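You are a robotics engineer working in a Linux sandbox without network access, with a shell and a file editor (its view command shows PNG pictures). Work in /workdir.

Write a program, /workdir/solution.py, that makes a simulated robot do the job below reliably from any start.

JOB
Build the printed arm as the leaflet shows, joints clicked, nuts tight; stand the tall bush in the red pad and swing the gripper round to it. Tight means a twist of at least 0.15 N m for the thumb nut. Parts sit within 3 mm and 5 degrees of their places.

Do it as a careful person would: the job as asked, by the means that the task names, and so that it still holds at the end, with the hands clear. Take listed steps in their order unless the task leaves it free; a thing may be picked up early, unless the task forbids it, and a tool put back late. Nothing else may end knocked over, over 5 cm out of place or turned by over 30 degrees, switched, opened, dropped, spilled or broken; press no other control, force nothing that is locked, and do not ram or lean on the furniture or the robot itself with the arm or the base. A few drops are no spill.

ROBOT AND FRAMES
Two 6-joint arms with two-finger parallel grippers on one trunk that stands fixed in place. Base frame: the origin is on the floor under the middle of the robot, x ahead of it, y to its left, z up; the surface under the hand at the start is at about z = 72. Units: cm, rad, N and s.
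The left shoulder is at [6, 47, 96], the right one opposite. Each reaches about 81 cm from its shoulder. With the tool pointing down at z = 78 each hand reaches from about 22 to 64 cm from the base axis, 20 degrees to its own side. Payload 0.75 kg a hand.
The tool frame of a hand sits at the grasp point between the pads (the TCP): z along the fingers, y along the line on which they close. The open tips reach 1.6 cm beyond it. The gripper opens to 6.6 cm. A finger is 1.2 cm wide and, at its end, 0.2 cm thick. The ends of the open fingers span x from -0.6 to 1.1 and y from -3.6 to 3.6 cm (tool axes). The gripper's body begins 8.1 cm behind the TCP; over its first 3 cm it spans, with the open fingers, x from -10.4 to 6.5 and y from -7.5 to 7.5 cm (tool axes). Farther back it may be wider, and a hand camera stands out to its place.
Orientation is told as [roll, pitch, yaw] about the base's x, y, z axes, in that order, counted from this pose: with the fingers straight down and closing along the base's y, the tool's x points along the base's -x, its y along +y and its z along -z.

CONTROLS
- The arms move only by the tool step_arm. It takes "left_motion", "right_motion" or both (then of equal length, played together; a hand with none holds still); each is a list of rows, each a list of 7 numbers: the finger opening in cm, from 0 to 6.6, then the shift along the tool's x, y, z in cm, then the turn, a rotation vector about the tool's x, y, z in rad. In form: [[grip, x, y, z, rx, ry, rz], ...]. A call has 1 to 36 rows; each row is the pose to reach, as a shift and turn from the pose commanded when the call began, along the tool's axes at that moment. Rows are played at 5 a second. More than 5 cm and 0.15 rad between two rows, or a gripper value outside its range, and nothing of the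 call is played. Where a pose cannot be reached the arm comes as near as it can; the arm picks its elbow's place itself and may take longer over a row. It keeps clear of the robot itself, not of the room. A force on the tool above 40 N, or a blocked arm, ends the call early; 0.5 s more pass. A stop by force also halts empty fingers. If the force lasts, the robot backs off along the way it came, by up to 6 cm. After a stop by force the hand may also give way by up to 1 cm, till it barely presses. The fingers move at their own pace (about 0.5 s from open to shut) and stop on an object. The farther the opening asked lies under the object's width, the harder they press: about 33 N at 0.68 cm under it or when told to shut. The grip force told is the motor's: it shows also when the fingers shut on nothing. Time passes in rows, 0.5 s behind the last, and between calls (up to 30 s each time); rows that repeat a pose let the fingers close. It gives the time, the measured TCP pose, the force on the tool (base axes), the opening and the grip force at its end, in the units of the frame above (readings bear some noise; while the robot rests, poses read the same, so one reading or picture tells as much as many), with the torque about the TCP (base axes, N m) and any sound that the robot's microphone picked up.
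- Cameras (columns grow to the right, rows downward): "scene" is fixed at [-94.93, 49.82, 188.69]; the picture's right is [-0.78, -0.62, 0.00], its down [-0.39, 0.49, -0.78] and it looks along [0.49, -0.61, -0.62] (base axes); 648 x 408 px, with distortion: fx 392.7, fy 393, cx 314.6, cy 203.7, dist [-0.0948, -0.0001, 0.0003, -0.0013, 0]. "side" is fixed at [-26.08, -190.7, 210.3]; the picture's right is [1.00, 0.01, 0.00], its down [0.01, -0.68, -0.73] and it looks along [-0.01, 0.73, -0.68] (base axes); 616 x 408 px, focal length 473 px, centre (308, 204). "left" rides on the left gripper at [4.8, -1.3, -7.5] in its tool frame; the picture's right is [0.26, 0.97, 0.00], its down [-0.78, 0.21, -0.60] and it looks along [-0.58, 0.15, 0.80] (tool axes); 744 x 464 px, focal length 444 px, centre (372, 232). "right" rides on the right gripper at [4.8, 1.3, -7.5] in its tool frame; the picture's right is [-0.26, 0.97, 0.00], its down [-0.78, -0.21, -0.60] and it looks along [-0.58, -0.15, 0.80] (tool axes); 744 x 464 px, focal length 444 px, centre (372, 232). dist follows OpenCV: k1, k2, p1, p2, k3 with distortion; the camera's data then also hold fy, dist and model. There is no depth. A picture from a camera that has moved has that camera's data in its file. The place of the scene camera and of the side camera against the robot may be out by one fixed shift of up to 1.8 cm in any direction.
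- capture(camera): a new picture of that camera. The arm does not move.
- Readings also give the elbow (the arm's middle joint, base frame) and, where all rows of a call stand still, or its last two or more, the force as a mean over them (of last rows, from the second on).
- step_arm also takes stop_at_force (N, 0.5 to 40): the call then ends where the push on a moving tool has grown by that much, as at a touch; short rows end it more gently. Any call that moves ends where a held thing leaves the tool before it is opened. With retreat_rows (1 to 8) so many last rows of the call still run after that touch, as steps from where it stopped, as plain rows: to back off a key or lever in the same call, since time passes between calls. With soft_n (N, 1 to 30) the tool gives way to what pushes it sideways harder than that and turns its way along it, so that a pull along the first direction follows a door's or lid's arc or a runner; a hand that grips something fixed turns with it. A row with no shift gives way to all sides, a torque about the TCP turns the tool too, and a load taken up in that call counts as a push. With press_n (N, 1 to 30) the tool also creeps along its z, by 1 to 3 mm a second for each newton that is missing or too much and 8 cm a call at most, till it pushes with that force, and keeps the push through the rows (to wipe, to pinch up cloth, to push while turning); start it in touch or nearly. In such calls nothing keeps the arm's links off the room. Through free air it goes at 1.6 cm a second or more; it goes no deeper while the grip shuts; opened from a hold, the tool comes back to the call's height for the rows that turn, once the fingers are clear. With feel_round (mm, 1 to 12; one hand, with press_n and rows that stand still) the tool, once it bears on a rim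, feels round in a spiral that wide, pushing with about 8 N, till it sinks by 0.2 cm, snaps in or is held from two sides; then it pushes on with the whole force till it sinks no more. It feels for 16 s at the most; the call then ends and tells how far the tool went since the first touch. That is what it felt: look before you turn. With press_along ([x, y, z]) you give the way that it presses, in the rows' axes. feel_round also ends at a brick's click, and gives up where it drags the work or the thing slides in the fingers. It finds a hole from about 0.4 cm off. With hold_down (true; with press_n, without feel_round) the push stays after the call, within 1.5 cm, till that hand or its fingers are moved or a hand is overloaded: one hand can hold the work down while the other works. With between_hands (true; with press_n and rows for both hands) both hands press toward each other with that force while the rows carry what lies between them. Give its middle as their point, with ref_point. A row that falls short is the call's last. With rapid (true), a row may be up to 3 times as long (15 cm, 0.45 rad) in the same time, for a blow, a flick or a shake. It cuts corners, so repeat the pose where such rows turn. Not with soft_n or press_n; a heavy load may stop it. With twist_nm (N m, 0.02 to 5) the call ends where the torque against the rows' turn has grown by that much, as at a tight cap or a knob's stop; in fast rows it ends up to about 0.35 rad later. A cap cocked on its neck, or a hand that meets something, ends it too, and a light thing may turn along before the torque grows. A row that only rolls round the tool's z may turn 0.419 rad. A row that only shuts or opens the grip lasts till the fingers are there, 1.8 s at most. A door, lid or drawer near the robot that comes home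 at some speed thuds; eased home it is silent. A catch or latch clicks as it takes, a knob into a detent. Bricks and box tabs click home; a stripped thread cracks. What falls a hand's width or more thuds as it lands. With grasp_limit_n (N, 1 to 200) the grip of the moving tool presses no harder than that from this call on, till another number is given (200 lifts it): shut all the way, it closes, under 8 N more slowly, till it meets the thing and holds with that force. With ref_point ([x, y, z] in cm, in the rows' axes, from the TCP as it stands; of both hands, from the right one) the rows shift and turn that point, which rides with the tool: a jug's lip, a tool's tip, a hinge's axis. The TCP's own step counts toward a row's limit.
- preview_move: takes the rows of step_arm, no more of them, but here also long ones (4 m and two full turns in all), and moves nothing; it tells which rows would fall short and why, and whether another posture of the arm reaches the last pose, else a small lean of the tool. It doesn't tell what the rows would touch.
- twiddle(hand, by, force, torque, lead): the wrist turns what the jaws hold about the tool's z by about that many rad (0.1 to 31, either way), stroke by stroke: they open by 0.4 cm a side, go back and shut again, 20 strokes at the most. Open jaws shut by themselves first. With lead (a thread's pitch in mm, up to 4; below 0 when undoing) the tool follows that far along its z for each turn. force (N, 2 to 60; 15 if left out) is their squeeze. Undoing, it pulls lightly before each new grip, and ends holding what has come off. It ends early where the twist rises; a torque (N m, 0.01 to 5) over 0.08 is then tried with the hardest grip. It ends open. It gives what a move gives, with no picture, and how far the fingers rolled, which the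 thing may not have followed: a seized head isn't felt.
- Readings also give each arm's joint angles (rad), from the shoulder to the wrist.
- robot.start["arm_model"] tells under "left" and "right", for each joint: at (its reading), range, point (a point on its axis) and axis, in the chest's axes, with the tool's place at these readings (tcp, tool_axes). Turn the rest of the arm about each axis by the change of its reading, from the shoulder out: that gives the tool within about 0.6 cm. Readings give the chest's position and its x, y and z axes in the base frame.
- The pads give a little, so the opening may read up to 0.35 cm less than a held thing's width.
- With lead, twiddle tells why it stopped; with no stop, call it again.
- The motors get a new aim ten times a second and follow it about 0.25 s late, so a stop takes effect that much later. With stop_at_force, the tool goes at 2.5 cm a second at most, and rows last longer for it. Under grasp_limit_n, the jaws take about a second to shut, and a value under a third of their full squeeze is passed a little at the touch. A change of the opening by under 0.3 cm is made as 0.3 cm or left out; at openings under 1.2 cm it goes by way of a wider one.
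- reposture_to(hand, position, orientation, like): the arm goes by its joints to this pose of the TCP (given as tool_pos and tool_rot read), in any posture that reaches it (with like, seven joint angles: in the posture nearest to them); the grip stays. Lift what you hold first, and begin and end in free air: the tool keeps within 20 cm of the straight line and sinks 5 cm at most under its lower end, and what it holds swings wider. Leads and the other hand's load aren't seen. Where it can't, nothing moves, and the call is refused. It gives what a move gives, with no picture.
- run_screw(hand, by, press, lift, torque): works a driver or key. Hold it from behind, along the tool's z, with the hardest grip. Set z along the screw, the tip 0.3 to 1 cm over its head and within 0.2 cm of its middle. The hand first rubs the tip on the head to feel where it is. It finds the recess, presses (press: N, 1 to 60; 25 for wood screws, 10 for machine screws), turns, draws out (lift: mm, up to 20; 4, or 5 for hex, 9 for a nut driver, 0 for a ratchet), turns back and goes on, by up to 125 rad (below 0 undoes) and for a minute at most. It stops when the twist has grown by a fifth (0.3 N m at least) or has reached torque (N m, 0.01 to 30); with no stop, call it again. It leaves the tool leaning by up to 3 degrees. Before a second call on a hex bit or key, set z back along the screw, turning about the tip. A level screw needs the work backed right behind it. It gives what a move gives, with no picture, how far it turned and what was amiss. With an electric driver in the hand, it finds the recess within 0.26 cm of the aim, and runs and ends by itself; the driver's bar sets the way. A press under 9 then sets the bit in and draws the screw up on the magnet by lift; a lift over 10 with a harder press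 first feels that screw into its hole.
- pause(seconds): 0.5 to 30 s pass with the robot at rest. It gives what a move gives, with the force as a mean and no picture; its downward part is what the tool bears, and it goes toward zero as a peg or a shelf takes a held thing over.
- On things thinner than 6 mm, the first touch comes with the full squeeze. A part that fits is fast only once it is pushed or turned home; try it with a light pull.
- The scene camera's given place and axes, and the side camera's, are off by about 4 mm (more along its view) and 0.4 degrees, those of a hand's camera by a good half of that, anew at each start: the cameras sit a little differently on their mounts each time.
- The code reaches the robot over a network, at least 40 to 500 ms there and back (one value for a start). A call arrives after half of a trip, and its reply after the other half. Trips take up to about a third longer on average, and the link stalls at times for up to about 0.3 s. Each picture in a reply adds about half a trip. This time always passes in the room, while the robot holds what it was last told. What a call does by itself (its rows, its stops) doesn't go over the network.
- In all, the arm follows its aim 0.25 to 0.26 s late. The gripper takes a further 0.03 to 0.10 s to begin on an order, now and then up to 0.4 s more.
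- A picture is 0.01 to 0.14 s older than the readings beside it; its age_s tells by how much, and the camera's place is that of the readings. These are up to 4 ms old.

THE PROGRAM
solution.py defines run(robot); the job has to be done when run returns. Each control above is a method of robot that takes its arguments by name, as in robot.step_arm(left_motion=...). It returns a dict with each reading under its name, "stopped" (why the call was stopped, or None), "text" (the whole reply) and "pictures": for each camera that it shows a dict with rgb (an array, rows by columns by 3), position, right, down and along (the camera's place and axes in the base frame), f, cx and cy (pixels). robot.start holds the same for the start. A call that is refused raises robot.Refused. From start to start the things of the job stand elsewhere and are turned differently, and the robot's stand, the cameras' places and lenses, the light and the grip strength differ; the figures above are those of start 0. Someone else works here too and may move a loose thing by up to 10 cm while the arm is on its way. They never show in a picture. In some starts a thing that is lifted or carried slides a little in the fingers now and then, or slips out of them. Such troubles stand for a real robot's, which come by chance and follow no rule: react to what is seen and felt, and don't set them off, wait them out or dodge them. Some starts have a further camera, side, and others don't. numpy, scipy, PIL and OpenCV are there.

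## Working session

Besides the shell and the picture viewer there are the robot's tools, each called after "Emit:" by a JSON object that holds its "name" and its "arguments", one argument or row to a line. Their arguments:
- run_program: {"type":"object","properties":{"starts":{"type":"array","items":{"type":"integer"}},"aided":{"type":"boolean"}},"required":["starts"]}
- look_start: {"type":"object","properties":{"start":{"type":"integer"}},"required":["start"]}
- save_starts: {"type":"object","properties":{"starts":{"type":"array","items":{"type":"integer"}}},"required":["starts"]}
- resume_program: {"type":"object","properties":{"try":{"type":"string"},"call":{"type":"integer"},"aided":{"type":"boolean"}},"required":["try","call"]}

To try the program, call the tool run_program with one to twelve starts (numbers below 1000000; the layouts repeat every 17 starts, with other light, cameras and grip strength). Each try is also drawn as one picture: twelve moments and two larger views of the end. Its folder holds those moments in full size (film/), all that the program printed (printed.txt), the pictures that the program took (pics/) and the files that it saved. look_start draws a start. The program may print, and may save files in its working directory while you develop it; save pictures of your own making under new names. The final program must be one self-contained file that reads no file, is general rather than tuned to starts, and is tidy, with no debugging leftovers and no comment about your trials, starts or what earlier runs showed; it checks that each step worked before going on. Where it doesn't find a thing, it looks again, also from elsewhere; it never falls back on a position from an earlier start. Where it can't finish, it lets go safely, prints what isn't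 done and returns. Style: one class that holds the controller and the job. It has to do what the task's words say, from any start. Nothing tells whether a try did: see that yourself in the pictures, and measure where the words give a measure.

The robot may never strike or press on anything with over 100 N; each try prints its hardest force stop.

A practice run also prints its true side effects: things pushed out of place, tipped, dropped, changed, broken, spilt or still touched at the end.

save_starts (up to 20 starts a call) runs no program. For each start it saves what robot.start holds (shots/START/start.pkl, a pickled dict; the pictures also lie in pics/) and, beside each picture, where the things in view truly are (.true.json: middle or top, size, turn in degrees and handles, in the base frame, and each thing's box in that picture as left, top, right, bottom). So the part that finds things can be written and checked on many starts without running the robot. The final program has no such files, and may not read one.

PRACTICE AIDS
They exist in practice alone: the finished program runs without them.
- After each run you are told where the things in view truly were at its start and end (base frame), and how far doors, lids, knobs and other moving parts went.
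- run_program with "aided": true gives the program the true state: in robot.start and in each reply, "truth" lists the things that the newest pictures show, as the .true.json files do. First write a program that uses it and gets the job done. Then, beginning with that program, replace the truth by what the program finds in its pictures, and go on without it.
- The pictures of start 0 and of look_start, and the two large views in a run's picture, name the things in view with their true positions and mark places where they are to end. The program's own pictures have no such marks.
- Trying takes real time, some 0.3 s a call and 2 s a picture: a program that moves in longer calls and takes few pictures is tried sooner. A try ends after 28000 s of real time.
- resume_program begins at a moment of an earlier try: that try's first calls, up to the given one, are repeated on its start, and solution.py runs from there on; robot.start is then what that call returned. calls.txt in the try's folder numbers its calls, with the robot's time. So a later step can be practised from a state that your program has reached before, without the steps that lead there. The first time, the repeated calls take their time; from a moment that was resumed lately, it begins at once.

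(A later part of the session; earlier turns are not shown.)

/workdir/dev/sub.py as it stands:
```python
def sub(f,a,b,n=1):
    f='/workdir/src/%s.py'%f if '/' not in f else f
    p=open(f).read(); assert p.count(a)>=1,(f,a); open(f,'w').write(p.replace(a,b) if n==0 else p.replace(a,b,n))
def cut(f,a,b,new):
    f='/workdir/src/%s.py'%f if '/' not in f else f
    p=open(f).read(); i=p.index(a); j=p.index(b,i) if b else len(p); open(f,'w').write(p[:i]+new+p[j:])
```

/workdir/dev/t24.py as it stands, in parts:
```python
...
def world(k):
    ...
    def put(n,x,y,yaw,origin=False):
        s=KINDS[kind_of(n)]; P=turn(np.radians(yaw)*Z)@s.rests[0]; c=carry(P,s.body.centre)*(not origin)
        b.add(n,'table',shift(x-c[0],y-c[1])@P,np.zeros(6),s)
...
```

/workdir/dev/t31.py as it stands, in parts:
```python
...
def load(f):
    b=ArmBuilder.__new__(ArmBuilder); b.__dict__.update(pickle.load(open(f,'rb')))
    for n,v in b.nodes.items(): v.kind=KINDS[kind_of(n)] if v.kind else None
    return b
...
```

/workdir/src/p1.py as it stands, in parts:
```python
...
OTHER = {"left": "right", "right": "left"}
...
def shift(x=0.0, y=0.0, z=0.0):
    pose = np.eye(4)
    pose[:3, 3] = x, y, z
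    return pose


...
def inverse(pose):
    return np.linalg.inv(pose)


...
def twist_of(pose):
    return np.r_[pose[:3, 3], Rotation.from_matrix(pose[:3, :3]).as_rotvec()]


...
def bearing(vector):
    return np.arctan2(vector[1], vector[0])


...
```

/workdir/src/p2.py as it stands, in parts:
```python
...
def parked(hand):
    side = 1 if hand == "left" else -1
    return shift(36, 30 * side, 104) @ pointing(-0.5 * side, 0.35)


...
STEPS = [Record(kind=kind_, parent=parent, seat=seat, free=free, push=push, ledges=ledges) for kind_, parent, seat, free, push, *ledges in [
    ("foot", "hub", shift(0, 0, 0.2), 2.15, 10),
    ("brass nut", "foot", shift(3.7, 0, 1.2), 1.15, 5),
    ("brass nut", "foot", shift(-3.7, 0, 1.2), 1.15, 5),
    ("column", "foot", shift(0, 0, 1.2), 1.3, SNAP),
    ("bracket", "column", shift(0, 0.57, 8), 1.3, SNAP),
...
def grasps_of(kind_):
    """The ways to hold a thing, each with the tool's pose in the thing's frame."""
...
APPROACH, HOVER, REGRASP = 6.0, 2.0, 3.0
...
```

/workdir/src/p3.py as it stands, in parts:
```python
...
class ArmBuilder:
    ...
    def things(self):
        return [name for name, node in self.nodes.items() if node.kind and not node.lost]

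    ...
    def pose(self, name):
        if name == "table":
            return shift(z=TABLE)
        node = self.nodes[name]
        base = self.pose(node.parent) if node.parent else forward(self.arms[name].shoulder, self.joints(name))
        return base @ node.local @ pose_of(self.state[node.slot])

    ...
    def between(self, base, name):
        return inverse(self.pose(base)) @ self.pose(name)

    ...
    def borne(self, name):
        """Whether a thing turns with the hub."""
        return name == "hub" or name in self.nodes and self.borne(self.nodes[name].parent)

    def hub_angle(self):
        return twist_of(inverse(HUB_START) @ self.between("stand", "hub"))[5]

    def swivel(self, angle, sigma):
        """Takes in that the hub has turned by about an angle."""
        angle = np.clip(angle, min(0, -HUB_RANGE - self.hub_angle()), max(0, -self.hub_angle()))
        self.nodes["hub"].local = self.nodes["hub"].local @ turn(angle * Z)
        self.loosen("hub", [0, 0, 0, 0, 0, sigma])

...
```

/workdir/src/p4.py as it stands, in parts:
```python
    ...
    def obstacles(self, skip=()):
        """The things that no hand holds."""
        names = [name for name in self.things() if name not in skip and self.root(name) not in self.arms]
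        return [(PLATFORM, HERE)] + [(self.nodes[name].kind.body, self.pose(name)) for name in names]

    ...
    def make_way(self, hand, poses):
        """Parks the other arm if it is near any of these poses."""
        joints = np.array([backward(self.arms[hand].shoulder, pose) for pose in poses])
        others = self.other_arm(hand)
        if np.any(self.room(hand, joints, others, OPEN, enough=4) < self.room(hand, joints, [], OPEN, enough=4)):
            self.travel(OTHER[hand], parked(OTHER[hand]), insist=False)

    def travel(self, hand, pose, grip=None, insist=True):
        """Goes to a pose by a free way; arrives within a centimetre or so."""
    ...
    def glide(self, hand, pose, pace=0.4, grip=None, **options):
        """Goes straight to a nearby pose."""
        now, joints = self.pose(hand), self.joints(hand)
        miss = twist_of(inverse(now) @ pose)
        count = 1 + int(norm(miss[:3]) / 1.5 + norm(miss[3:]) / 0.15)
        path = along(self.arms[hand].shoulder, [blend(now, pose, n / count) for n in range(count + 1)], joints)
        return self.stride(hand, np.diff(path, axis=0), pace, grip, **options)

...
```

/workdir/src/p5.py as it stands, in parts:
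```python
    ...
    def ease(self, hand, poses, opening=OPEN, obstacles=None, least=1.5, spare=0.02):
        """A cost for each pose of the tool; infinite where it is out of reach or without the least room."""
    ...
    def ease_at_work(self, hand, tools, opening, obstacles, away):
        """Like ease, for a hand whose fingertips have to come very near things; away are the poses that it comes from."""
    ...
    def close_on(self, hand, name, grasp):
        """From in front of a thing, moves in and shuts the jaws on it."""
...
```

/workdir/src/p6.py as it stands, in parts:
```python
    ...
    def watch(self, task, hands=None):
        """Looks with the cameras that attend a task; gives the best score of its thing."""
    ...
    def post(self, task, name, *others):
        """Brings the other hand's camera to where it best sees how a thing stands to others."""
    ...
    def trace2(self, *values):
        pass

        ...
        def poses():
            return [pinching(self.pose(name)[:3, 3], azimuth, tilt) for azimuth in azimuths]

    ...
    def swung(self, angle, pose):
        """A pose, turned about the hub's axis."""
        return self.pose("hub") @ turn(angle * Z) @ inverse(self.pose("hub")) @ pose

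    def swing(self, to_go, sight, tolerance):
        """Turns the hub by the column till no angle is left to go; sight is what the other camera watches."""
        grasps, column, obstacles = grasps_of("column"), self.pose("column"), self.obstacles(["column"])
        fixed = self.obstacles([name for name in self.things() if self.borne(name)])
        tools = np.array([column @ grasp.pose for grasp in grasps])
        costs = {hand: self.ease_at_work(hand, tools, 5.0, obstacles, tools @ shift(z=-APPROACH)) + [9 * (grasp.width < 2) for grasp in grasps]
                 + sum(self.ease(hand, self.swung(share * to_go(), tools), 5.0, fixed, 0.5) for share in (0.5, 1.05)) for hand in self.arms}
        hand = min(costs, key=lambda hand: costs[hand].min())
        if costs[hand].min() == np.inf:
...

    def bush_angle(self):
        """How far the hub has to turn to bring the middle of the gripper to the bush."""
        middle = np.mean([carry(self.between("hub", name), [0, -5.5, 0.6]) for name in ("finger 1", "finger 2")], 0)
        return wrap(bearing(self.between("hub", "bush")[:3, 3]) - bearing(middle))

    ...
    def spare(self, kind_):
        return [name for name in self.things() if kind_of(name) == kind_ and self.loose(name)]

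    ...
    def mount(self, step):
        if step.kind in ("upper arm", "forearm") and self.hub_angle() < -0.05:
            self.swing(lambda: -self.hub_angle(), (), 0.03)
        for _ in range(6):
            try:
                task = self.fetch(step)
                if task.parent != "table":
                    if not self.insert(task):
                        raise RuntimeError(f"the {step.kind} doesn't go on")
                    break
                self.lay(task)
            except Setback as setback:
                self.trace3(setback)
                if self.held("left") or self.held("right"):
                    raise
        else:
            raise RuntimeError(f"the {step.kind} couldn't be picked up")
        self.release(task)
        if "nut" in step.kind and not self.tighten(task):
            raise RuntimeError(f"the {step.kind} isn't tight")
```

```bash
cd /workdir; cat src/p3.py; cat dev/harness.py dev/main.py dev/t31.py dev/lg.sh dev/nut.sh dev/sub.py
```

```text
class Setback(Exception):
    """A step went wrong in a way that another try may mend."""


class ArmBuilder:
    """The controller and the job.

    A node is a hand, a camera or a thing. Each but a hand has a pose in its parent's frame, and
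    each has six places in the filter's state for the twist by which that pose is corrected.
    """

    def __init__(self, robot):
        self.robot = robot
        self.state, self.doubt = np.zeros(0), np.zeros((0, 0))
        self.nodes, self.arms, self.gone, self.snaps = {}, {}, {'hub'}, 0
        for hand, side in (("left", -1), ("right", 1)):
            shoulder = np.add(robot.start["chest position"], [6, -47 * side, 0])
            read, picture = tool_reading(robot.start, hand), robot.start["pictures"][hand]
            mount = inverse(read) @ frame(picture["right"], picture["down"], picture["along"], picture["position"])
            joints = backward(shoulder, read, joint_reading(robot.start, hand))
            self.arms[hand] = Record(shoulder=shoulder, mount=mount, joints=joints, aim=forward(shoulder, joints + DROOP),
                                     rest=DROOP, way=np.zeros(6),
                                     grip=OPEN, width=0.0, opening=robot.start[hand + "_grip_width"], errors=self.widen(ARM_ERRORS),
                                     view=view_of(picture), calibrated=False)
            self.add(hand, None, HERE, WANDER)
            self.add(hand + " camera", hand, mount, MOUNT)

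    # -------------------------------------------------------------- the estimate

    def widen(self, sigmas):
        self.state = np.r_[self.state, np.zeros(len(sigmas))]
        self.doubt = block_diag(self.doubt, np.diag(np.square(sigmas)))
        return slice(len(self.state) - len(sigmas), len(self.state))

    def add(self, name, parent, local, sigmas, kind=None):
        self.nodes[name] = Record(parent=parent, local=local, slot=self.widen(sigmas), kind=kind, score=0.0, lost=False)

    def things(self):
        return [name for name, node in self.nodes.items() if node.kind and not node.lost]

    def root(self, name):
        return name if self.nodes[name].parent in (None, "table") else self.root(self.nodes[name].parent)

    def bend(self, hand, joints):
        """By how much the joints truly stand off their readings."""
        arm = self.arms[hand]
        errors = self.state[arm.errors]
        return errors[:6] + errors[6:] * levers(arm.shoulder, joints)

    def joints(self, hand):
        return self.arms[hand].joints + self.bend(hand, self.arms[hand].joints)

    def pose(self, name):
        if name == "table":
            return shift(z=TABLE)
        node = self.nodes[name]
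        base = self.pose(node.parent) if node.parent else forward(self.arms[name].shoulder, self.joints(name))
        return base @ node.local @ pose_of(self.state[node.slot])

    def rates(self, name):
        """The twist of a node in the base frame for a change of each place of the state."""
        if name == "table":
            return np.zeros((6, len(self.state)))
        node = self.nodes[name]
        rates = self.rates(node.parent or "table")
        rates[:, node.slot] = adjoint(self.pose(name))
        if not node.parent:
            arm = self.arms[name]
            columns = jacobian(arm.shoulder, self.joints(name))
            rates[:, arm.errors] = np.c_[columns, columns * levers(arm.shoulder, arm.joints)]
        return rates

    def between(self, base, name):
        return inverse(self.pose(base)) @ self.pose(name)

    def link(self, base, name):
        """Like rates, for a node's pose against another's, in its own axes."""
        return adjoint(inverse(self.pose(name))) @ (self.rates(name) - self.rates(base))

    def doubt_between(self, base, name):
        link = self.link(base, name)
        return link @ self.doubt @ link.T

    def learn(self, base, name, pose, info, pull=0.0):
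        """Takes in that a node lies at about this pose in another's frame."""
        before = self.state.copy()
        for _ in range(3):
            link, miss = self.link(base, name), twist_of(inverse(pose) @ self.between(base, name))
            gain = self.doubt @ link.T @ inverse(np.eye(6) + info @ link @ self.doubt @ link.T)
            self.state = before + gain @ (pull - info @ (miss + link @ (before - self.state)))
            if norm(miss[:3]) < 0.3 and norm(miss[3:]) < 0.02:
                break
        self.doubt -= gain @ info @ link @ self.doubt
        self.doubt = (self.doubt + self.doubt.T) / 2

    def loosen(self, name, sigmas, point=(0, 0, 0)):
        """Takes in that a node may have shifted, and turned about a point of it."""
        slot, axes = self.nodes[name].slot, adjoint(shift(*point))
        self.doubt[slot, slot] += axes * np.square(sigmas) @ axes.T

    def attach(self, name, parent):
        """From now on a thing moves with another parent."""
        node, link, local = self.nodes[name], self.link(parent, name), self.between(parent, name)
        self.doubt[node.slot] = link @ self.doubt
        self.doubt[:, node.slot] = self.doubt @ link.T
        node.parent, node.local, self.state[node.slot] = parent, local, 0

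    def put(self, name, parent, local, sigmas):
        """Starts a thing's estimate anew."""
        node = self.nodes[name]
        node.parent, node.local, node.lost = parent, local, False
        self.state[node.slot] = self.doubt[node.slot] = self.doubt[:, node.slot] = 0
        self.loosen(name, sigmas)

    def moved(self, hand, read, like):
        """Takes in a new reading of a tool's pose; what the model of the arm misses changes as it travels."""
        arm, slot = self.arms[hand], self.nodes[hand].slot
        joints = backward(arm.shoulder, read, like)
        kept = np.exp(-norm((joints - arm.joints) * TRAVEL))
        arm.joints = joints
        self.state[slot] *= kept
        self.doubt[slot] *= kept
        self.doubt[:, slot] *= kept
        self.loosen(hand, WANDER * np.sqrt(1 - kept ** 2))

    # -------------------------------------------------------------- looking

    def arm_bodies(self, hand):
        arm, tool = self.arms[hand], self.pose(hand)
        return [(jaws(round(arm.opening, 1)), tool), (palm(hand), tool), (LINK, chain(arm.shoulder, self.joints(hand))[3][0])]

    def snap(self, hand):
        """A new picture, with a mask of what no arm covers."""
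        view, arm = view_of(self.listen(self.robot.capture(camera=hand))["pictures"][hand]), self.arms[hand]
        self.moved(hand, view.told @ inverse(arm.mount), arm.joints)
        view.hand, view.camera, arm.view = hand, hand + " camera", view
        view.free = ~grown(silhouette(view, jaws(round(arm.opening, 1)), self.between(view.camera, hand)), 6)
        return view

    def shown(self, view, body, pose, others, most=420):
        """The edges of a body that show; its pose and the others' count in the camera's frame."""
        edges = outline_from(body, inverse(pose)[:3, 3], most)
        points = carry(pose, edges[:, :3])
        keep = within(view, project(view, points), 6) & (points[:, 2] > 2)
        for other, place, margin in others:
            if keep.any():
                back = inverse(place)
                keep[keep] = ~hides(other, carry(back, points[keep]), back[:3, 3], margin)
        return edges[keep]

    def blockers(self, camera, hand, without=None):
        """All that may hide something from a hand's camera at a pose, in the camera's frame."""
        bodies = [(self.nodes[name].kind.body, self.pose(name), 0.0) for name in self.things() if name != without]
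        bodies += [(body, pose, 0.15) for body, pose in self.arm_bodies(OTHER[hand])]
        own = jaws(round(self.arms[hand].opening, 1)), self.between(hand + " camera", hand), 0.06
        return [own] + [(body, inverse(camera) @ pose, margin) for body, pose, margin in bodies]

    def track(self, view, name, slack_=0.0, start=HERE):
        """Fits a thing to a picture, from where it is thought to be."""
        body, camera = self.nodes[name].kind.body, self.pose(view.camera)
        others = self.blockers(camera, view.hand, name)
        result = fit(view, inverse(camera) @ self.pose(name) @ start, lambda pose: self.shown(view, body, pose, others),
                     self.doubt_between(view.camera, name) + np.diag(np.square(slack_) * np.ones(6)))
        if result:
            result.whole = len(result.edges) / max(1, len(outline_from(body, inverse(result.pose)[:3, 3], 420)))
        return result

    def study(self, view, first=()):
        """Learns from all things that a picture shows; gives the score of each that should show."""
        ranges = {name: carry(self.between(view.camera, name), self.nodes[name].kind.body.centre) for name in self.things()}
        sizes = {name: self.nodes[name].kind.body.radius / norm(at) for name, at in ranges.items()}
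        ahead = [name for name, at in ranges.items() if norm(at) < 45 and unit(at)[2] + sizes[name] > 0.7 and name != "leaflet"]
        scores = {}
        for name in sorted(ahead, key=lambda name: (name not in first, -sizes[name])):
            result = self.track(view, name)
            if result:
                scores[name] = result.score
                least = 0.22 if result.scatter < 3 and not self.loose(name) else 0.75 * self.nodes[name].kind.score
                if result.score > least and result.surprise < 6 and (len(result.edges) > 45 or result.scatter < 3):
                    self.learn(view.camera, name, result.pose, result.info, result.pull)
                elif self.loose(name) and len(result.edges) > 60 and result.whole > 0.7:
                    self.nodes[name].lost = True
                self.report(view, name, result)
        return scores

    def borne(self, name):
        """Whether a thing turns with the hub."""
        return name == "hub" or name in self.nodes and self.borne(self.nodes[name].parent)

    def hub_angle(self):
        return twist_of(inverse(HUB_START) @ self.between("stand", "hub"))[5]

    def swivel(self, angle, sigma):
        """Takes in that the hub has turned by about an angle."""
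        angle = np.clip(angle, min(0, -HUB_RANGE - self.hub_angle()), max(0, -self.hub_angle()))
        self.nodes["hub"].local = self.nodes["hub"].local @ turn(angle * Z)
        self.loosen("hub", [0, 0, 0, 0, 0, sigma])

    def find_hub(self, view):
        """Where what the hub bears fits a picture badly, tries the hub at its other angles."""
        names = [name for name in self.things() if self.borne(name) and not self.nodes[name].kind.round]
        hub, before = self.nodes["hub"], self.nodes["hub"].local

        def merit(angle):
            hub.local = before @ turn(angle * Z)
            results = [self.track(view, name, [0.05, 0.05, 0.02, 0.002, 0.002, 0.03]) for name in names]
            hub.local = before
            results = [result for result in results if result]
            return sum(result.score * len(result.edges) for result in results) / (60 + sum(len(result.edges) for result in results))

        here = merit(0)
        if here < GOOD:
            best, angle = max((merit(angle), angle) for angle in np.arange(0, -HUB_RANGE, -0.1) - self.hub_angle())
            if best > max(GOOD, 1.3 * here):
                self.swivel(angle, 0.06)

    def loose(self, name):
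        return self.nodes[name].parent == "table" and name not in ("stand", "leaflet")

    def look(self, hand, first=()):
        return self.study(self.snap(hand), first)

    def report(self, view, name, result):
        pass

    def calibrate(self, view):
        """Learns how the camera sits on its hand from the edges of the jaws."""
        body = jaws(round(self.arms[view.hand].opening, 2))
        result = fit(view, self.between(view.camera, view.hand), lambda pose: self.shown(view, body, pose, []),
                     self.doubt_between(view.camera, view.hand))
        if result and result.score > GOOD:
            self.learn(view.camera, view.hand, result.pose, result.info, result.pull)
            self.arms[view.hand].calibrated = True
        self.report(view, view.hand, result)

    def search(self, view, wanted):
        """Looks in a picture for things that are wanted, and enters those that it finds."""
        camera = self.pose(view.camera)
        others = self.blockers(camera, view.hand)
        view.unclaimed = np.ones_like(view.free)
        for body, pose, margin in others:
            mask = view.free if margin else view.unclaimed
            mask &= ~grown(silhouette(view, body, pose), 4)
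        axes = adjoint(inverse(camera)) @ self.rates(view.camera)
        found = []
        for kind in dict.fromkeys(map(kind_of, wanted)):
            sort = KINDS[kind]
            for rest in sort.rests:
                for pose in guesses(view, camera, sort, rest):
                    back = adjoint(inverse(pose)) @ axes
                    flat = adjoint(inverse(rest)) * np.multiply(ON_TABLE, [1, 1, 1, 1, 1, 0.01 if sort.round else 1])
                    flat[:, 5] *= min(1, 5 * sort.step / sort.body.radius)
                    doubt = anchored(back @ self.doubt @ back.T + flat @ flat.T, pose, sort.spot, sort.step)
                    result = fit(view, pose, lambda at: self.shown(view, sort.body, at, others), doubt)
                    if result:
                        found.append((kind, rest, result))
        for kind, rest, result in sorted(found, key=lambda entry: -entry[2].score):
            sort = KINDS[kind]
            names = [name for name in wanted if kind_of(name) == kind and name not in self.things()]
            result.sighted, result.inside, result.ring = stands_out(view, sort, result.pose)
            result.place = camera @ result.pose
            result.taken = bool(names and result.score > sort.score and result.inside > sort.filled and result.ring > sort.bare and result.sighted > sort.sighted
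                                and self.vacant(sort.body, camera @ result.pose))
            self.report(view, kind + "?", result)
            if result.taken:
                self.enter(view, names[0], rest, result)
                camera = self.pose(view.camera)
                view.unclaimed &= ~grown(silhouette(view, sort.body, result.pose), 4)

    def vacant(self, body, pose):
        middle = carry(pose, body.pieces[0].mean(0))
        return all(distance(self.nodes[name].kind.body, carry(inverse(self.pose(name)), middle)) > 0.3 for name in self.things())

    def enter(self, view, name, rest, result):
        """Takes a thing that was found on the table into the estimate."""
        sort = KINDS[kind_of(name)]
        pose = self.between("table", view.camera) @ result.pose @ inverse(rest)
        local = shift(*pose[:2, 3]) @ turn(bearing(pose[:3, 0]) * Z) @ rest
        if name not in self.nodes:
            self.add(name, "table", local, np.zeros(6), sort)
        self.put(name, "table", local, np.zeros(6))
        flat = adjoint(inverse(rest)) * np.multiply(ON_TABLE, [4, 4, 1, 1, 1, 0.01 if sort.round else 1])
        self.doubt[self.nodes[name].slot, self.nodes[name].slot] = flat @ flat.T
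        if name != "leaflet":
            self.learn(view.camera, name, result.pose, result.info, result.pull)
        if name == "stand":
            self.add("hub", "stand", HUB_START, [0.02, 0.02, 0.02, 0.002, 0.002, 0.03], KINDS["hub"])

# ---------------------------------------------------------------- dev harness
import pickle, time, os, json, traceback
np.set_printoptions(linewidth=200, suppress=True, precision=2)
class Proxy:
    def __init__(s, robot): s.r=robot; s.n=0; s.t=0; s.start=robot.start; s.Refused=robot.Refused; s.b=None; s.truth=None
    def __getattr__(s, name):
        f=getattr(s.r,name)
        def call(**k):
            s.n+=1; r=f(**k); s.t=r.get('t',s.t)
            if r.get('truth'): s.truth=r['truth']
            extra=[l for l in r['text'].split('\n') if l and not l.startswith(('left_','right_','t:','chest','left joints','right joints','stops so far'))]
            if extra and (name!='capture' or 'heard' in r['text']): s.b.log('   !',name,' | '.join(extra)[:300],[k for k in r if not k.startswith(('left','right')) and k not in('t','text','pictures','stopped','truth','chest position','chest axes')])
            return r
        return call
def overlay(view,results,S=1):
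    im=cv2.resize(np.clip(view.rgb,0,255).astype(np.uint8)[:,:,::-1].copy(),None,fx=S,fy=S,interpolation=cv2.INTER_CUBIC)
    for name,r in results:
        if r is None: continue
        px,n,_=edge_terms(view,r.pose,r.edges); o,w=match(view,px,n,1.0)
        for p,ww in zip(px,w): cv2.circle(im,tuple(np.round(((p+.5)*S-.5)*16).astype(int)),14,(255,0,255) if ww>.25 else (0,255,255),-1,cv2.LINE_AA,4)
        cv2.putText(im,'%s %.2f'%(name,r.score),tuple((np.clip(px.mean(0),[0,12],[650,460])*S).astype(int)),0,0.5,(0,0,255),1,cv2.LINE_AA)
    return im
_view_of=view_of
def view_of(p):
    v=_view_of(p); v.rgb=np.asarray(p['rgb']); v.res=[]; return v
class Dev(ArmBuilder):
    def log(s,*a):
        with open('log.txt','a') as f: print('%d %.0f'%(s.robot.n,s.robot.t),*a,file=f)
    def report(s,view,name,r):
        if r is not None and (not name.endswith('?') or r.taken): view.res.append((name,r))
    def snap(s,hand):
        s.flush(); v=super().snap(hand); v.n=s.robot.n; s.last=v; return v
    def flush(s):
        v=getattr(s,'last',None); s.last=None
        if v is not None and v.res:
            os.makedirs('ov',exist_ok=True); cv2.imwrite('ov/%04d.jpg'%v.n,overlay(v,v.res,2),[1,88])
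            with open('fits.txt','a') as f: print(v.n,v.hand,'; '.join('%s %.2f n%d sc%.1f su%.1f'%(n,r.score,len(r.edges),r.scatter,r.surprise) for n,r in v.res),file=f)
    def save(s,tag=''):
        s.flush(); d={k:v for k,v in s.__dict__.items() if k not in('robot','last')}
        d['nodes']={n:Record(**{**v.__dict__,'kind':bool(v.kind)}) for n,v in s.nodes.items()}
        d['arms']={n:Record(**{**a.__dict__,'view':Record(centre=a.view.centre,focus=a.view.focus,size=a.view.size)}) for n,a in s.arms.items()}
        os.makedirs('ck',exist_ok=True); pickle.dump(d,open('ck/%d.pkl'%s.robot.n,'wb')); s.log('CHECKPOINT',tag)
def dev_builder(robot):
    P=Proxy(robot); cfg=open('/workdir/dev/resume.txt').read().split()
    if cfg and robot.start.get('t',1)>0:
        b=Dev.__new__(Dev); b.__dict__.update(pickle.load(open('/workdir/runs/%s/ck/%s.pkl'%tuple(cfg[:2]),'rb'))); b.robot=P; P.n=int(cfg[1])
        for n,v in b.nodes.items(): v.kind=KINDS[kind_of(n)] if v.kind else None
        b.resumed=True
    else: b=Dev(P); b.resumed=False
    P.b=b
    return b
def _play(s,hand,poses,grip=None,touching=False,**o):
    before=s.arms[hand].joints; r=ArmBuilder.play(s,hand,poses,grip,touching,**o)
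    with open('leads.txt','a') as f: print(json.dumps([s.robot.n,hand,bool(touching),len(s.load(hand)),len(poses),list(s.arms[hand].joints),list(s.arms[hand].joints-before),list(s.lead(hand)),list(s.arms[hand].rest)]),file=f)
    return r
Dev.play=_play
def _trace(s,hand,left,side): s.log('     adv %.1f'%(left*10),side*10,'rest',(s.arms[hand].rest*1000).round(0))
Dev.trace=_trace

def _tru(b,near):
    t=min(b.robot.truth,key=lambda t:norm(np.subtract(t['centre'],near))) if b.robot.truth else None
    return '' if not t else '%s y%s t%s'%(t['centre'],t.get('yaw'),t.get('tilt'))
def _trace2(s,task,tag,r=None):
    extra=''
    if r: extra='F %s'%np.round(r[task.hand+'_force'])
    elif tag in('above','looked','released','leaning'): extra='sd %s hub %.1f %s'%((np.sqrt(np.diag(s.doubt_between(task.parent,task.name)))*[10,10,10,57,57,57]).round(1),np.degrees(twist_of(inverse(HUB_START)@s.between('stand','hub'))[5]),_tru(s,carry(s.pose(task.name),s.nodes[task.name].kind.body.centre)))
    if tag=='picked': extra='open %.2f inhand %s'%(s.arms[task.hand].opening,(twist_of(task.grasp.pose@s.between(task.hand,task.name))*[10,10,10,57,57,57]).round(1))
    if tag.startswith('back'): extra=_tru(s,s.pose(task.name)[:3,3])
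    m='' if tag.startswith(('plan','picked')) else (s.miss(task)*[10,10,10,57,57,57]).round(1)
    s.log(' ',tag,m,extra)
    if tag in('picked','released'): s.task=task; s.phase=tag; s.save(tag+' '+task.name)
Dev.trace2=_trace2
def peek(b,task):
    # look at a held thing from below
    hand=OTHER[task.hand]; p=b.pose(task.name)[:3,3]; radial=bearing(p-b.arms[hand].shoulder)
    tools=[b.facing(hand,p,r,pointing(radial+sw,t,0),150) for sw in np.linspace(-1.2,1.2,9) for r in(16,20) for t in(1.5,1.3,1.7)]
    c=b.ease(hand,tools,least=2.2)
    for n in np.argsort(c)[:8]:
        if c[n]<np.inf and b.room(hand,np.array([backward(b.arms[hand].shoulder,tools[n])]),b.other_arm(hand),OPEN,enough=4.5)[0]>3:
            b.travel(hand,tools[n],OPEN,insist=False); b.look(hand,[task.name]); b.log('PEEK',b.robot.n); b.travel(hand,parked(hand)); return
def _bring(s,task):
    r=ArmBuilder.bring(s,task)
    if task.name in('cap',) and task.parent!='table' and PEEK: peek(s,task)
    return r
PEEK=True
Dev.bring=_bring

def _trace3(s,e): s.log('  SETBACK',e)
Dev.trace3=_trace3
def run(robot):
    b=dev_builder(robot); t0=time.time()
    cfg=dict(l.split('=') for l in open('/workdir/dev/cfg.txt').read().split())
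    try:
        if not b.resumed: b.survey(NAMES,True); b.done=0; b.phase=None; b.save('survey')
        b.snaps=0
        if not hasattr(b,'done'): b.done=1; b.phase=None
        if b.phase=='picked' and b.task.parent=='table': b.lay(b.task)
        elif b.phase and b.task.parent!='table':
            task=b.task
            if b.phase=='picked':
                assert b.insert(task); b.release(task)
            if 'nut' in task.name: assert b.tighten(task)
            b.done+=1
        while b.done<int(cfg.get('till',16)):
            if b.done not in eval(cfg.get('skip','()')): b.mount(STEPS[b.done])
            b.done+=1; b.phase=None; b.save('step %d real %.0f'%(b.done,time.time()-t0))
        if b.done==16: b.swing(b.bush_angle,('bush','finger 1','finger 2'),0.01); [b.travel(h,parked(h)) for h in b.arms]
    except Exception: b.log(traceback.format_exc()[-900:])
    b.flush()
from off import *
import pickle
def load(f):
    b=ArmBuilder.__new__(ArmBuilder); b.__dict__.update(pickle.load(open(f,'rb')))
    for n,v in b.nodes.items(): v.kind=KINDS[kind_of(n)] if v.kind else None
    return b
if __name__=='__main__':
  for f in('149','160'):
    b=load('/workdir/runs/018_start0/ck/%s.pkl'%f)
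    G=b.between('brass nut 1','left'); c=carry(G,jaws(2.1).corners); print(c[np.argsort(c[:,2])[:4]].round(2),np.degrees(np.arccos(-G[2,2])))
    print(b.miss('brass nut 1','foot',shift(-3.7,0,1.2)).round(3), b.pose('brass nut 1')[:3,3],b.pose('foot')[:3,3], b.pose('left')[:3,2])
#!/bin/bash
# brief log of a run: lg.sh dir [from call] [to call]
awk -v a=${2:-0} -v b=${3:-99999} '($1+0>=a && $1+0<=b) || /Error/' runs/$1/log.txt | grep -v "adv \|  bear \|lowered\|  end \|  back \|CHECKPOINT [pr]\|^  File\|^    " | sed 's/sd \[[^]]*\] //; s/  */ /g' | cut -c1-${W:-150}
#!/bin/bash
awk -v a=${2:-0} -v b=${3:-99999} '$1>=a && $1<=b' runs/$1/log.txt | grep " end \| back " | sed 's/  */ /g' | awk '{ if ($3=="end") printf "%s", $0; else print " |", $0}' | sed -E 's/slid ([-0-9.]+) \[[^]]*\]/slid \1/; s/\| [0-9]+ [0-9]+ back//' | cut -c1-170
def sub(f,a,b,n=1):
    f='/workdir/src/%s.py'%f if '/' not in f else f
    p=open(f).read(); assert p.count(a)>=1,(f,a); open(f,'w').write(p.replace(a,b) if n==0 else p.replace(a,b,n))
def cut(f,a,b,new):
    f='/workdir/src/%s.py'%f if '/' not in f else f
    p=open(f).read(); i=p.index(a); j=p.index(b,i) if b else len(p); open(f,'w').write(p[:i]+new+p[j:])
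```

```bash
cd /workdir; ls runs | tail -20; ls runs/028_start12 runs/028_start12/film; cat dev/t24.py dev/t24b.py dev/off.py; grep -n "^def " src/p1.py
```

```text
022_start0
023_start0
024_start0
024_start1
024_start2
024_start4
024_start5
024_start7
025_start1
025_start4
025_start5
025_start8
026_start1
027_start0
027_start1
027_start12
027_start7
028_start12
029_start12
030_start12
runs/028_start12:
calls.txt
ck
film
film.png
fits.txt
leads.txt
log.txt
ov
pics
printed.txt
solution.py

runs/028_start12/film:
00_0s.png
01_59s.png
02_111s.png
03_182s.png
04_285s.png
05_437s.png
06_716s.png
07_887s.png
08_1099s.png
09_1351s.png
10_1665s.png
11_1965s.png
# planner feasibility on true layouts
from t22 import *
def world(k):
    st=pickle.load(open('/workdir/shots/%d/start.pkl'%k,'rb')); b=ArmBuilder(Fake(st)); T=truth(k); seen=[]
    hub=HUBS[k]
    def put(n,x,y,yaw,origin=False):
        s=KINDS[kind_of(n)]; P=turn(np.radians(yaw)*Z)@s.rests[0]; c=carry(P,s.body.centre)*(not origin)
        b.add(n,'table',shift(x-c[0],y-c[1])@P,np.zeros(6),s)
    put('stand',*hub,-90,True); b.add('hub','stand',HUB_START,np.zeros(6),KINDS['hub']); put('leaflet',*LEAF.get(k,(hub[0]+14,-25,-92)),True)
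    for n in NAMES:
        for t in T:
            if t['name']==TN.get(kind_of(n)) and not any(norm(np.subtract(t['centre'],c))<.5 for c in seen) and n not in b.nodes:
                seen.append(t['centre']); put(n,*t['centre'][:2],t['yaw'])
    return b
HUBS={k:(52.5,0.5) for k in range(17)}; HUBS.update({7:(57.5,.5),9:(57.5,.5),11:(57.5,.5),14:(52.5,-4.5),16:(52.5,-4.5)})
LEAF={7:(78,-19,-90),8:(66.8,-17,-101),9:(76.6,-17,-86),10:(67.3,-18.5,-86),11:(72.6,-22,-100),12:(67.3,-25,-94),13:(63.8,-22.5,-91),14:(64.9,-22.5,-93),15:(68.2,-28.6,-80),16:(67.2,-27,-100)}
if __name__=='__main__':
  for kd in HANDLES: print(kd,len(grasps_of(kd)),end='; ')
  for k in map(int,sys.argv[1:]):
    b=world(k); used=[]; out=[]; t=time.time()
    for kd,par,seat,free in [(s.kind,s.parent,s.seat,s.free) for s in STEPS]:
        ns=[n for n in b.things() if kind_of(n)==kd and n not in used]
        if not ns: continue
        n=ns[0]; used.append(n); S=b.pose(par)@seat; G=grasps_of(kd); s=kd+':'
        for h in('left','right'):
            pc=b.pick_costs(h,n,b.pose(n)); sc,_=b.seat_costs(h,n,S,free); i=np.argmin(pc+sc)
            s+=' %s %.1f/%.1f/%.1f'%(h[0],pc.min(),sc.min(),(pc+sc)[i])+('(w%.1f t%d r%d)'%(G[i].width,np.degrees(G[i].tilt),G[i].roll) if (pc+sc)[i]<np.inf else '')
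        out.append(s); b.put(n,par,seat,np.zeros(6))
    print('\n',k,'%.0fs'%(time.time()-t),' | '.join(out).replace('inf','-'))
from t24 import *
import os
only=[a for a in sys.argv[1:] if not a.isdigit()]
for k in map(int,[a for a in sys.argv[1:] if a.isdigit()]):
    b=world(k); out=[]; t=time.time()
    for s in STEPS:
        if not b.spare(s.kind): continue
        b.nodes['hub'].local=HUB_START@turn(-HUB_RANGE*Z*(s.kind in os.environ.get('FAR','').split(',')))
        txt=s.kind+':'; name=b.spare(s.kind)[0]
        if not only or s.kind in only:
          try:
            for i in range(3):
                T=b.plan(s); name=T.name; txt+=' %.1f'%T.cost+''.join('%s(w%.1f t%d r%d%s)'%(h[0],g.width,np.degrees(g.tilt),g.roll,'' if p is None else ' @%d'%p[2,3]) for h,g,p in T.holds)
                if T.parent!='table': break
                txt+='->[%.0f %.0f %.0f]'%(*T.seat[:2,3],np.degrees(bearing(T.seat[:3,0]))); b.put(name,'table',T.seat,np.zeros(6))
          except RuntimeError as e: txt+=' FAIL'
          if 'nut' in s.kind:
            try: h,tl,az=b.strokes_for(name,(b.pose(s.parent)@s.seat)[:3,3]); txt+=' {%s t%d %d..%d}'%(h[0],np.degrees(tl),*np.degrees(az[[0,-1]]))
            except RuntimeError: txt+=' {NONE}'
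          out.append(txt)
        b.put(name,s.parent,s.seat,np.zeros(6))
    print(k,'%.0fs'%(time.time()-t),' | '.join(out))
# offline replay helpers
import sys,json,pickle,glob,time,cv2,numpy as np
sys.path.insert(0,'/workdir')
exec(compile(''.join(open('/workdir/src/p%d.py'%i).read() for i in range(1,10) if glob.glob('/workdir/src/p%d.py'%i)),'sol','exec'))
np.set_printoptions(linewidth=200,suppress=True,precision=2)
def loadpic(p):
    c=json.load(open(p[:-4]+'.json')); c['rgb']=cv2.imread(p)[:,:,::-1].copy(); return c
class Fake:
    def __init__(s,start): s.start=start; s.next=None
    def capture(s,camera): return {'pictures':{camera:s.next}}
def overlay(view,results,S=1):
    im=cv2.resize(np.clip(view.smooth,0,255).astype(np.uint8)[:,:,::-1].copy(),None,fx=S,fy=S,interpolation=cv2.INTER_CUBIC)
    for name,r in results:
        if r is None: continue
        px,n,_=edge_terms(view,r.pose,r.edges); o,w=match(view,px,n,1.0)
        for p,ww in zip(px,w): cv2.circle(im,tuple(np.round(((p+.5)*S-.5)*16).astype(int)),12,(255,0,255) if ww>.25 else (0,255,255),-1,cv2.LINE_AA,4)
        cv2.putText(im,'%s %.2f'%(name,r.score),tuple((np.clip(px.mean(0),[0,12],[650,460])*S).astype(int)),0,0.45,(0,0,255),1,cv2.LINE_AA)
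    return im
30:def turn(vector):
36:def shift(x=0.0, y=0.0, z=0.0):
42:def frame(x, y, z, origin):
48:def inverse(pose):
52:def carry(pose, points):
58:def pose_of(twist):
62:def twist_of(pose):
66:def adjoint(pose):
72:def blend(first, last, share):
76:def bearing(vector):
80:def wrap(angle):
84:def unit(vectors):
88:def thin(items, most):
95:def rounded(*circles):
108:def box(x0, x1, y0, y1, r=0.0):
112:def disc(x, y, radius, flat=None):
122:def block(xs, ys, zs):
126:def spread(start, end, spacing):
131:def edge(start, end, first, second, smooth=False, pose=HERE):
139:def sides(outline, level):
146:def solid(prisms=(), holes=(), plain=(), hulls=(), marks=()):
182:def real_edges(body, edges):
191:def distance(body, points):
197:def gaps(first, poses, second, enough):
209:def hides(body, points, eye, margin=0.0):
224:def outline_from(body, eye, most):
241:def view_of(picture):
252:def colours_of(view):
273:def project(view, points):
278:def within(view, pixels, border=3):
282:def sample(view, image, pixels, *layer):
287:def contrast(view, tensor, nx, ny):
295:def nearness(view, pixels, normals, reach=1):
306:def match(view, pixels, normals, blur):
320:def edge_terms(view, pose, edges):
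330:def information(pose, edges, rates, weights):
343:def evidence(view, pose, edges, blur):
351:def anchored(doubt, pose, point, sigma):
358:def best_twist(view, pose, edges, doubt):
374:def fit(view, pose, shown, doubt):
399:def tint(view, kind, poses):
411:def guesses(view, camera, kind, rest, most=6):
447:def silhouette(view, body, pose):
456:def grown(drawn, margin):
460:def stands_out(view, kind, pose):
```

View /workdir/start0/pics/000_scene.png

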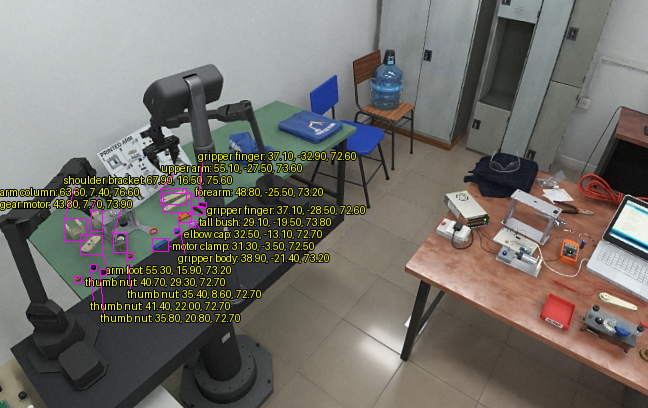

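```bash
cd /workdir/dev; cat > t41.py <<'E'
from t31 import *
b=load('/workdir/runs/028_start12/ck/1226.pkl')
print(np.degrees(b.hub_angle()), b.pose('hub')[:3,3])
for n in b.things(): print(n,b.nodes[n].parent,b.pose(n)[:3,3], np.degrees(bearing(b.pose(n)[:3,0])).round())
grasps=grasps_of('column'); col=b.pose('column'); obs=b.obstacles(['column'])
fixed=b.obstacles([n for n in b.things() if b.borne(n)])
tools=np.array([col@g.pose for g in grasps])
for h in b.arms:
    c1=b.ease_at_work(h,tools,5.0,obs,tools@shift(z=-APPROACH))
    c2=b.ease(h,b.swung(-0.5*b.hub_angle(),tools),5.0,fixed,.5); c3=b.ease(h,b.swung(-1.05*b.hub_angle(),tools),5.0,fixed,.5)
    print(h,[(g.width,int(np.degrees(g.tilt)),int(g.roll),round(a,1),round(bb,1),round(c,1)) for g,a,bb,c in zip(grasps,c1,c2,c3) if a<np.inf])
print(len(grasps),{(g.width,int(np.degrees(g.tilt)),int(g.roll),g.cost) for g in grasps})
E
python3 t41.py; ls ../runs/028_start12/pics | tail -5
```

```text
-39.00514323775861 [52.36  0.07 84.  ]
stand table [52.36  0.1  83.96] -91.0
hub stand [52.36  0.07 84.  ] -115.0
finger 1 table [ 42.36 -27.62  71.99] -79.0
body table [ 39.89 -18.27  72.01] -93.0
cap table [ 41.27 -10.36  72.02] -0.0
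motor bracket [51.57  0.47 97.14] -113.0
leaflet table [ 67.24 -21.16  72.  ] -94.0
bush table [ 27.76 -15.37  72.02] 0.0
clamp bracket [53.34 -0.28 98.87] -113.0
brass nut 1 foot [53.87  3.49 85.39] 26.0
brass nut 2 foot [50.84 -3.28 85.39] 6.0
finger 2 table [ 35.55 -33.2   72.  ] -65.0
forearm table [ 48.52 -18.82  71.99] -8.0
upper arm table [ 55.42 -22.83  71.99] -90.0
black nut 1 bracket [52.29 -2.65 99.83] 5.0
black nut 2 bracket [54.32  2.02 99.87] 46.0
foot hub [52.33  0.09 84.2 ] -114.0
bracket column [52.94 -0.17 93.39] -114.0
column foot [52.35  0.07 85.41] -114.0
left [(3.8, 80, 3, np.float64(1.9), np.float64(0.9), np.float64(inf)), (3.8, 55, 0, np.float64(1.9), np.float64(0.9), np.float64(inf)), (3.8, 62, 0, np.float64(1.4), np.float64(0.9), np.float64(inf)), (3.8, 62, 3, np.float64(1.5), np.float64(0.9), np.float64(inf)), (3.8, 70, 0, np.float64(1.2), np.float64(0.9), np.float64(inf)), (3.8, 70, 3, np.float64(1.1), np.float64(0.9), np.float64(inf)), (3.8, 80, 0, np.float64(1.3), np.float64(1.0), np.float64(inf)), (3.8, 80, 3, np.float64(1.3), np.float64(1.0), np.float64(inf))]
right [(2.4, 62, 0, np.float64(2.4), np.float64(0.8), np.float64(inf)), (2.4, 62, 3, np.float64(1.9), np.float64(0.9), np.float64(inf)), (2.4, 70, 0, np.float64(1.4), np.float64(0.9), np.float64(inf)), (2.4, 70, 3, np.float64(1.2), np.float64(0.9), np.float64(inf)), (2.4, 80, 0, np.float64(1.1), np.float64(1.0), np.float64(inf)), (2.4, 80, 3, np.float64(1.1), np.float64(1.0), np.float64(inf))]
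467 {(3.8, 42, 0, 0.2), (2.4, 20, 0, 3), (3.8, 55, 0, 0.2), (1.0, 62, 0, 3), (3.8, 80, 0, 3), (3.8, 70, 0, 3), (2.4, 80, 0, 0), (2.4, 42, 0, 0), (3.8, 20, 0, 3), (2.4, 70, 3, 0), (3.8, 80, 3, 0.2), (3.8, 10, 0, 0.2), (1.0, 20, 3, 3), (3.8, 20, 3, 0.2), (1.0, 55, 0, 3), (2.4, 62, 0, 3), (3.8, 10, 3, 3), (3.8, 0, 3, 3), (3.8, 28, 0, 0.2), (3.8, 80, 3, 3), (2.4, 48, 0, 3), (2.4, 42, 3, 3), (3.8, 62, 0, 3), (2.4, 55, 3, 3), (3.8, 28, 0, 3), (2.4, 10, 0, 3), (2.4, 0, 0, 3), (3.8, 62, 3, 0.2), (1.0, 48, 3, 3), (1.0, 55, 3, 3), (2.4, 62, 3, 0), (2.4, 28, 0, 3), (3.8, 42, 0, 3), (2.4, 35, 3, 3), (3.8, 35, 0, 0.2), (3.8, 55, 0, 3), (2.4, 48, 3, 3), (2.4, 55, 0, 0), (3.8, 48, 0, 0.2), (1.0, 42, 3, 3), (3.8, 42, 3, 0.2), (2.4, 20, 3, 3), (2.4, 62, 0, 0), (3.8, 55, 3, 0.2), (3.8, 70, 3, 0.2), (3.8, 0, 0, 0.2), (3.8, 35, 0, 3), (1.0, 20, 0, 3), (2.4, 35, 0, 0), (3.8, 48, 0, 3), (2.4, 48, 0, 0), (2.4, 70, 0, 3), (1.0, 35, 3, 3), (3.8, 10, 0, 3), (3.8, 35, 3, 0.2), (3.8, 20, 3, 3), (1.0, 62, 3, 3), (2.4, 42, 3, 0), (2.4, 20, 0, 0), (2.4, 80, 3, 3), (2.4, 55, 3, 0), (3.8, 48, 3, 0.2), (3.8, 70, 3, 3), (2.4, 0, 0, 0), (1.0, 28, 0, 3), (1.0, 10, 0, 3), (1.0, 0, 0, 3), (2.4, 28, 0, 0), (2.4, 70, 3, 3), (2.4, 20, 3, 0), (3.8, 62, 3, 3), (2.4, 10, 3, 3), (2.4, 0, 3, 3), (1.0, 80, 0, 3), (1.0, 70, 0, 3), (3.8, 70, 0, 0.2), (1.0, 42, 0, 3), (1.0, 28, 3, 3), (2.4, 28, 3, 3), (2.4, 70, 0, 0), (2.4, 80, 3, 0), (3.8, 42, 3, 3), (3.8, 20, 0, 0.2), (3.8, 55, 3, 3), (3.8, 0, 0, 3), (2.4, 10, 0, 0), (3.8, 10, 3, 0.2), (1.0, 35, 0, 3), (3.8, 0, 3, 0.2), (2.4, 80, 0, 3), (2.4, 62, 3, 3), (3.8, 35, 3, 3), (2.4, 42, 0, 3), (2.4, 35, 3, 0), (3.8, 28, 3, 0.2), (1.0, 48, 0, 3), (1.0, 70, 3, 3), (3.8, 48, 3, 3), (2.4, 55, 0, 3), (2.4, 48, 3, 0), (3.8, 62, 0, 0.2), (2.4, 10, 3, 0), (2.4, 0, 3, 0), (1.0, 10, 3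, 3), (1.0, 0, 3, 3), (3.8, 80, 0, 0.2), (3.8, 28, 3, 3), (2.4, 35, 0, 3), (2.4, 28, 3, 0)}
977_right.png
986_right.json
986_right.png
995_right.json
995_right.png
```

```bash
cd /workdir; python3 - <<'E'
import cv2,glob
f=sorted(glob.glob('runs/028_start12/ov/*.jpg'))
print(f[-25:])
E
ls v | head -60
```

```text
['runs/028_start12/ov/1019.jpg', 'runs/028_start12/ov/1026.jpg', 'runs/028_start12/ov/1027.jpg', 'runs/028_start12/ov/1031.jpg', 'runs/028_start12/ov/1032.jpg', 'runs/028_start12/ov/1035.jpg', 'runs/028_start12/ov/1044.jpg', 'runs/028_start12/ov/1052.jpg', 'runs/028_start12/ov/1056.jpg', 'runs/028_start12/ov/1071.jpg', 'runs/028_start12/ov/1083.jpg', 'runs/028_start12/ov/1110.jpg', 'runs/028_start12/ov/1114.jpg', 'runs/028_start12/ov/1128.jpg', 'runs/028_start12/ov/1145.jpg', 'runs/028_start12/ov/1155.jpg', 'runs/028_start12/ov/1165.jpg', 'runs/028_start12/ov/1175.jpg', 'runs/028_start12/ov/1185.jpg', 'runs/028_start12/ov/1193.jpg', 'runs/028_start12/ov/1197.jpg', 'runs/028_start12/ov/1206.jpg', 'runs/028_start12/ov/1210.jpg', 'runs/028_start12/ov/1223.jpg', 'runs/028_start12/ov/1226.jpg']
a.png
a.txt
b.png
b.txt
c.png
leaf.png
leaf2.png
o0.png
o1.png
o2.png
o3.png
```

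```bash
cd /workdir/dev; cat > e.py <<'E'
from sub import *
cut('p6','    def swing(self, to_go','    def bush_angle','''    def column_grips(self, hand):
        """The ways in which a hand can hold the column, with their costs and the tool's poses."""
        grasps = [grasp for grasp in grasps_of("column") if grasp.width > 2 and grasp.tilt > 0.9]
        tools = np.array([self.pose("column") @ grasp.pose for grasp in grasps])
        obstacles = self.obstacles(["column"])
        costs = self.ease_at_work(hand, tools, 5.0, obstacles, tools @ shift(z=-APPROACH)) + self.ease(hand, tools, 5.0, obstacles, 0.2, 0.15) / 4
        return [Record(hand=hand, grasp=grasp, tool=tool, cost=cost) for grasp, tool, cost in zip(grasps, tools, costs) if cost < np.inf]

    def take_column(self, grip):
        self.make_way(grip.hand, [grip.tool, grip.tool @ shift(z=-APPROACH)])
        self.travel(grip.hand, grip.tool @ shift(z=-APPROACH), grip.grasp.opening)
        self.watch(Record(name="column", parent="foot"), [grip.hand])
        self.close_on(grip.hand, "column", grip.grasp)
        self.swivel(0, 0.03)

    def leave_column(self, grip):
        self.grip(grip.hand, grip.grasp.opening)
        self.glide(grip.hand, self.pose(grip.hand) @ shift(z=-APPROACH))
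        self.swivel(0, 0.02)

    def turning_grip(self, angle):
        """The grip on the column that turns it farthest toward an angle; its span tells how far."""
        fixed = self.obstacles([name for name in self.things() if self.borne(name)])
        grips, angles = self.column_grips("left") + self.column_grips("right"), np.sign(angle) * np.arange(0, abs(angle) + 0.15, 0.07)
        for grip in grips:
            costs = self.ease(grip.hand, [self.swung(share, grip.tool) for share in angles], 5.0, fixed, 0.5, 0.15)
            grip.span = abs(angles[np.argmax(np.r_[costs[1:], np.inf] == np.inf)])
        if not grips:
            raise RuntimeError("no way to turn the hub")
        return min(grips, key=lambda grip: grip.cost - 20 * grip.span)

    def swing(self, to_go, tolerance, sight=()):
        """Turns the hub by the column till no angle is left to go; sight is what the other camera watches."""
        for _ in range(6):
            grip = self.turning_grip(to_go())
            hand, left = grip.hand, grip.span
            task = Record(hand=hand, name="column", parent="foot", seat=self.between("foot", "column"), eyes=[hand])
            self.trace2(task, "swing %s %.1f w%.1f t%.0f r%.0f span %.0f go %.1f" % (hand, grip.cost, grip.grasp.width, np.degrees(grip.grasp.tilt), grip.grasp.roll, np.degrees(left), np.degrees(to_go())))
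            self.travel(OTHER[hand], parked(OTHER[hand]))
            self.take_column(grip)
            for _ in range(10):
                if sight and abs(to_go()) < 0.15 and len(task.eyes) == 1:
                    self.post(task, *sight)
                self.watch(task)
                if abs(to_go()) < tolerance / 2 or left < 0.02:
                    break
                angle, before = np.clip(to_go() - 0.1 * np.sign(to_go()) * (abs(to_go()) > 0.2), -left, left), self.pose(hand)
                self.glide(hand, self.swung(angle, before))
                turned = twist_of(self.pose(hand) @ inverse(before))[5]
                left -= turned * np.sign(angle)
                self.swivel(turned, 0.015 + 0.05 * abs(turned))
                self.trace2(task, "swung %.1f %.1f go %.1f" % tuple(np.degrees([angle, turned, to_go()])))
            self.leave_column(grip)
            self.watch(task)
            self.trace2(task, "swing left %.1f" % np.degrees(to_go()))
            if abs(to_go()) < tolerance:
                return True
        return False

''')
sub('p6','self.swing(lambda: -self.hub_angle(), (), 0.03)','self.swing(lambda: -self.hub_angle(), 0.04)')
sub('/workdir/dev/main.py',"b.swing(b.bush_angle,('bush','finger 1','finger 2'),0.01)","b.swing(b.bush_angle,0.015,('bush','finger 1','finger 2'))")
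E
python3 e.py; cat > t41.py <<'E'
from t31 import *
b=load('/workdir/runs/028_start12/ck/1226.pkl')
t=time.time(); g=b.turning_grip(-b.hub_angle()); print(g.hand,g.grasp.width,g.grasp.tilt,g.grasp.roll,g.span,g.cost,time.time()-t)
from t24 import *
for k in (0,7,14):
    b=world(k)
    for s in STEPS:
        if b.spare(s.kind): b.put(b.spare(s.kind)[0],s.parent,s.seat,np.zeros(6))
    for i in range(4):
        a=b.bush_angle()
        if abs(a)<0.01: break
        g=b.turning_grip(a); print(k,np.degrees(a).round(),g.hand,g.grasp.width,np.degrees(g.grasp.tilt),g.grasp.roll,np.degrees(g.span),g.cost)
        b.swivel(np.clip(a,-g.span,g.span),0)
E
python3 t41.py
```

```text
left 3.8 1.0821041362364843 0 0.56 1.7877546726384992 0.18240880966186523
0 -45.0 left 2.4 62.0 3.141592653589793 24.064227395494576 1.8962030469377607
0 -21.0 left 3.8 70.0 3.141592653589793 28.07493196141034 1.6084132040999268
7 -45.0 right 3.8 70.0 0 12.032113697747288 1.8757414018843632
7 -33.0 right 3.8 70.0 0 0.0 2.2552239616686443
7 -33.0 right 3.8 70.0 0 0.0 2.2552239616686443
7 -33.0 right 3.8 70.0 0 0.0 2.2552239616686443
14 -45.0 right 3.8 62.0 0 36.09634109324187 2.42966500539029
14 -9.0 left 3.8 70.0 3.141592653589793 16.04281826366305 1.5397669104911378
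```

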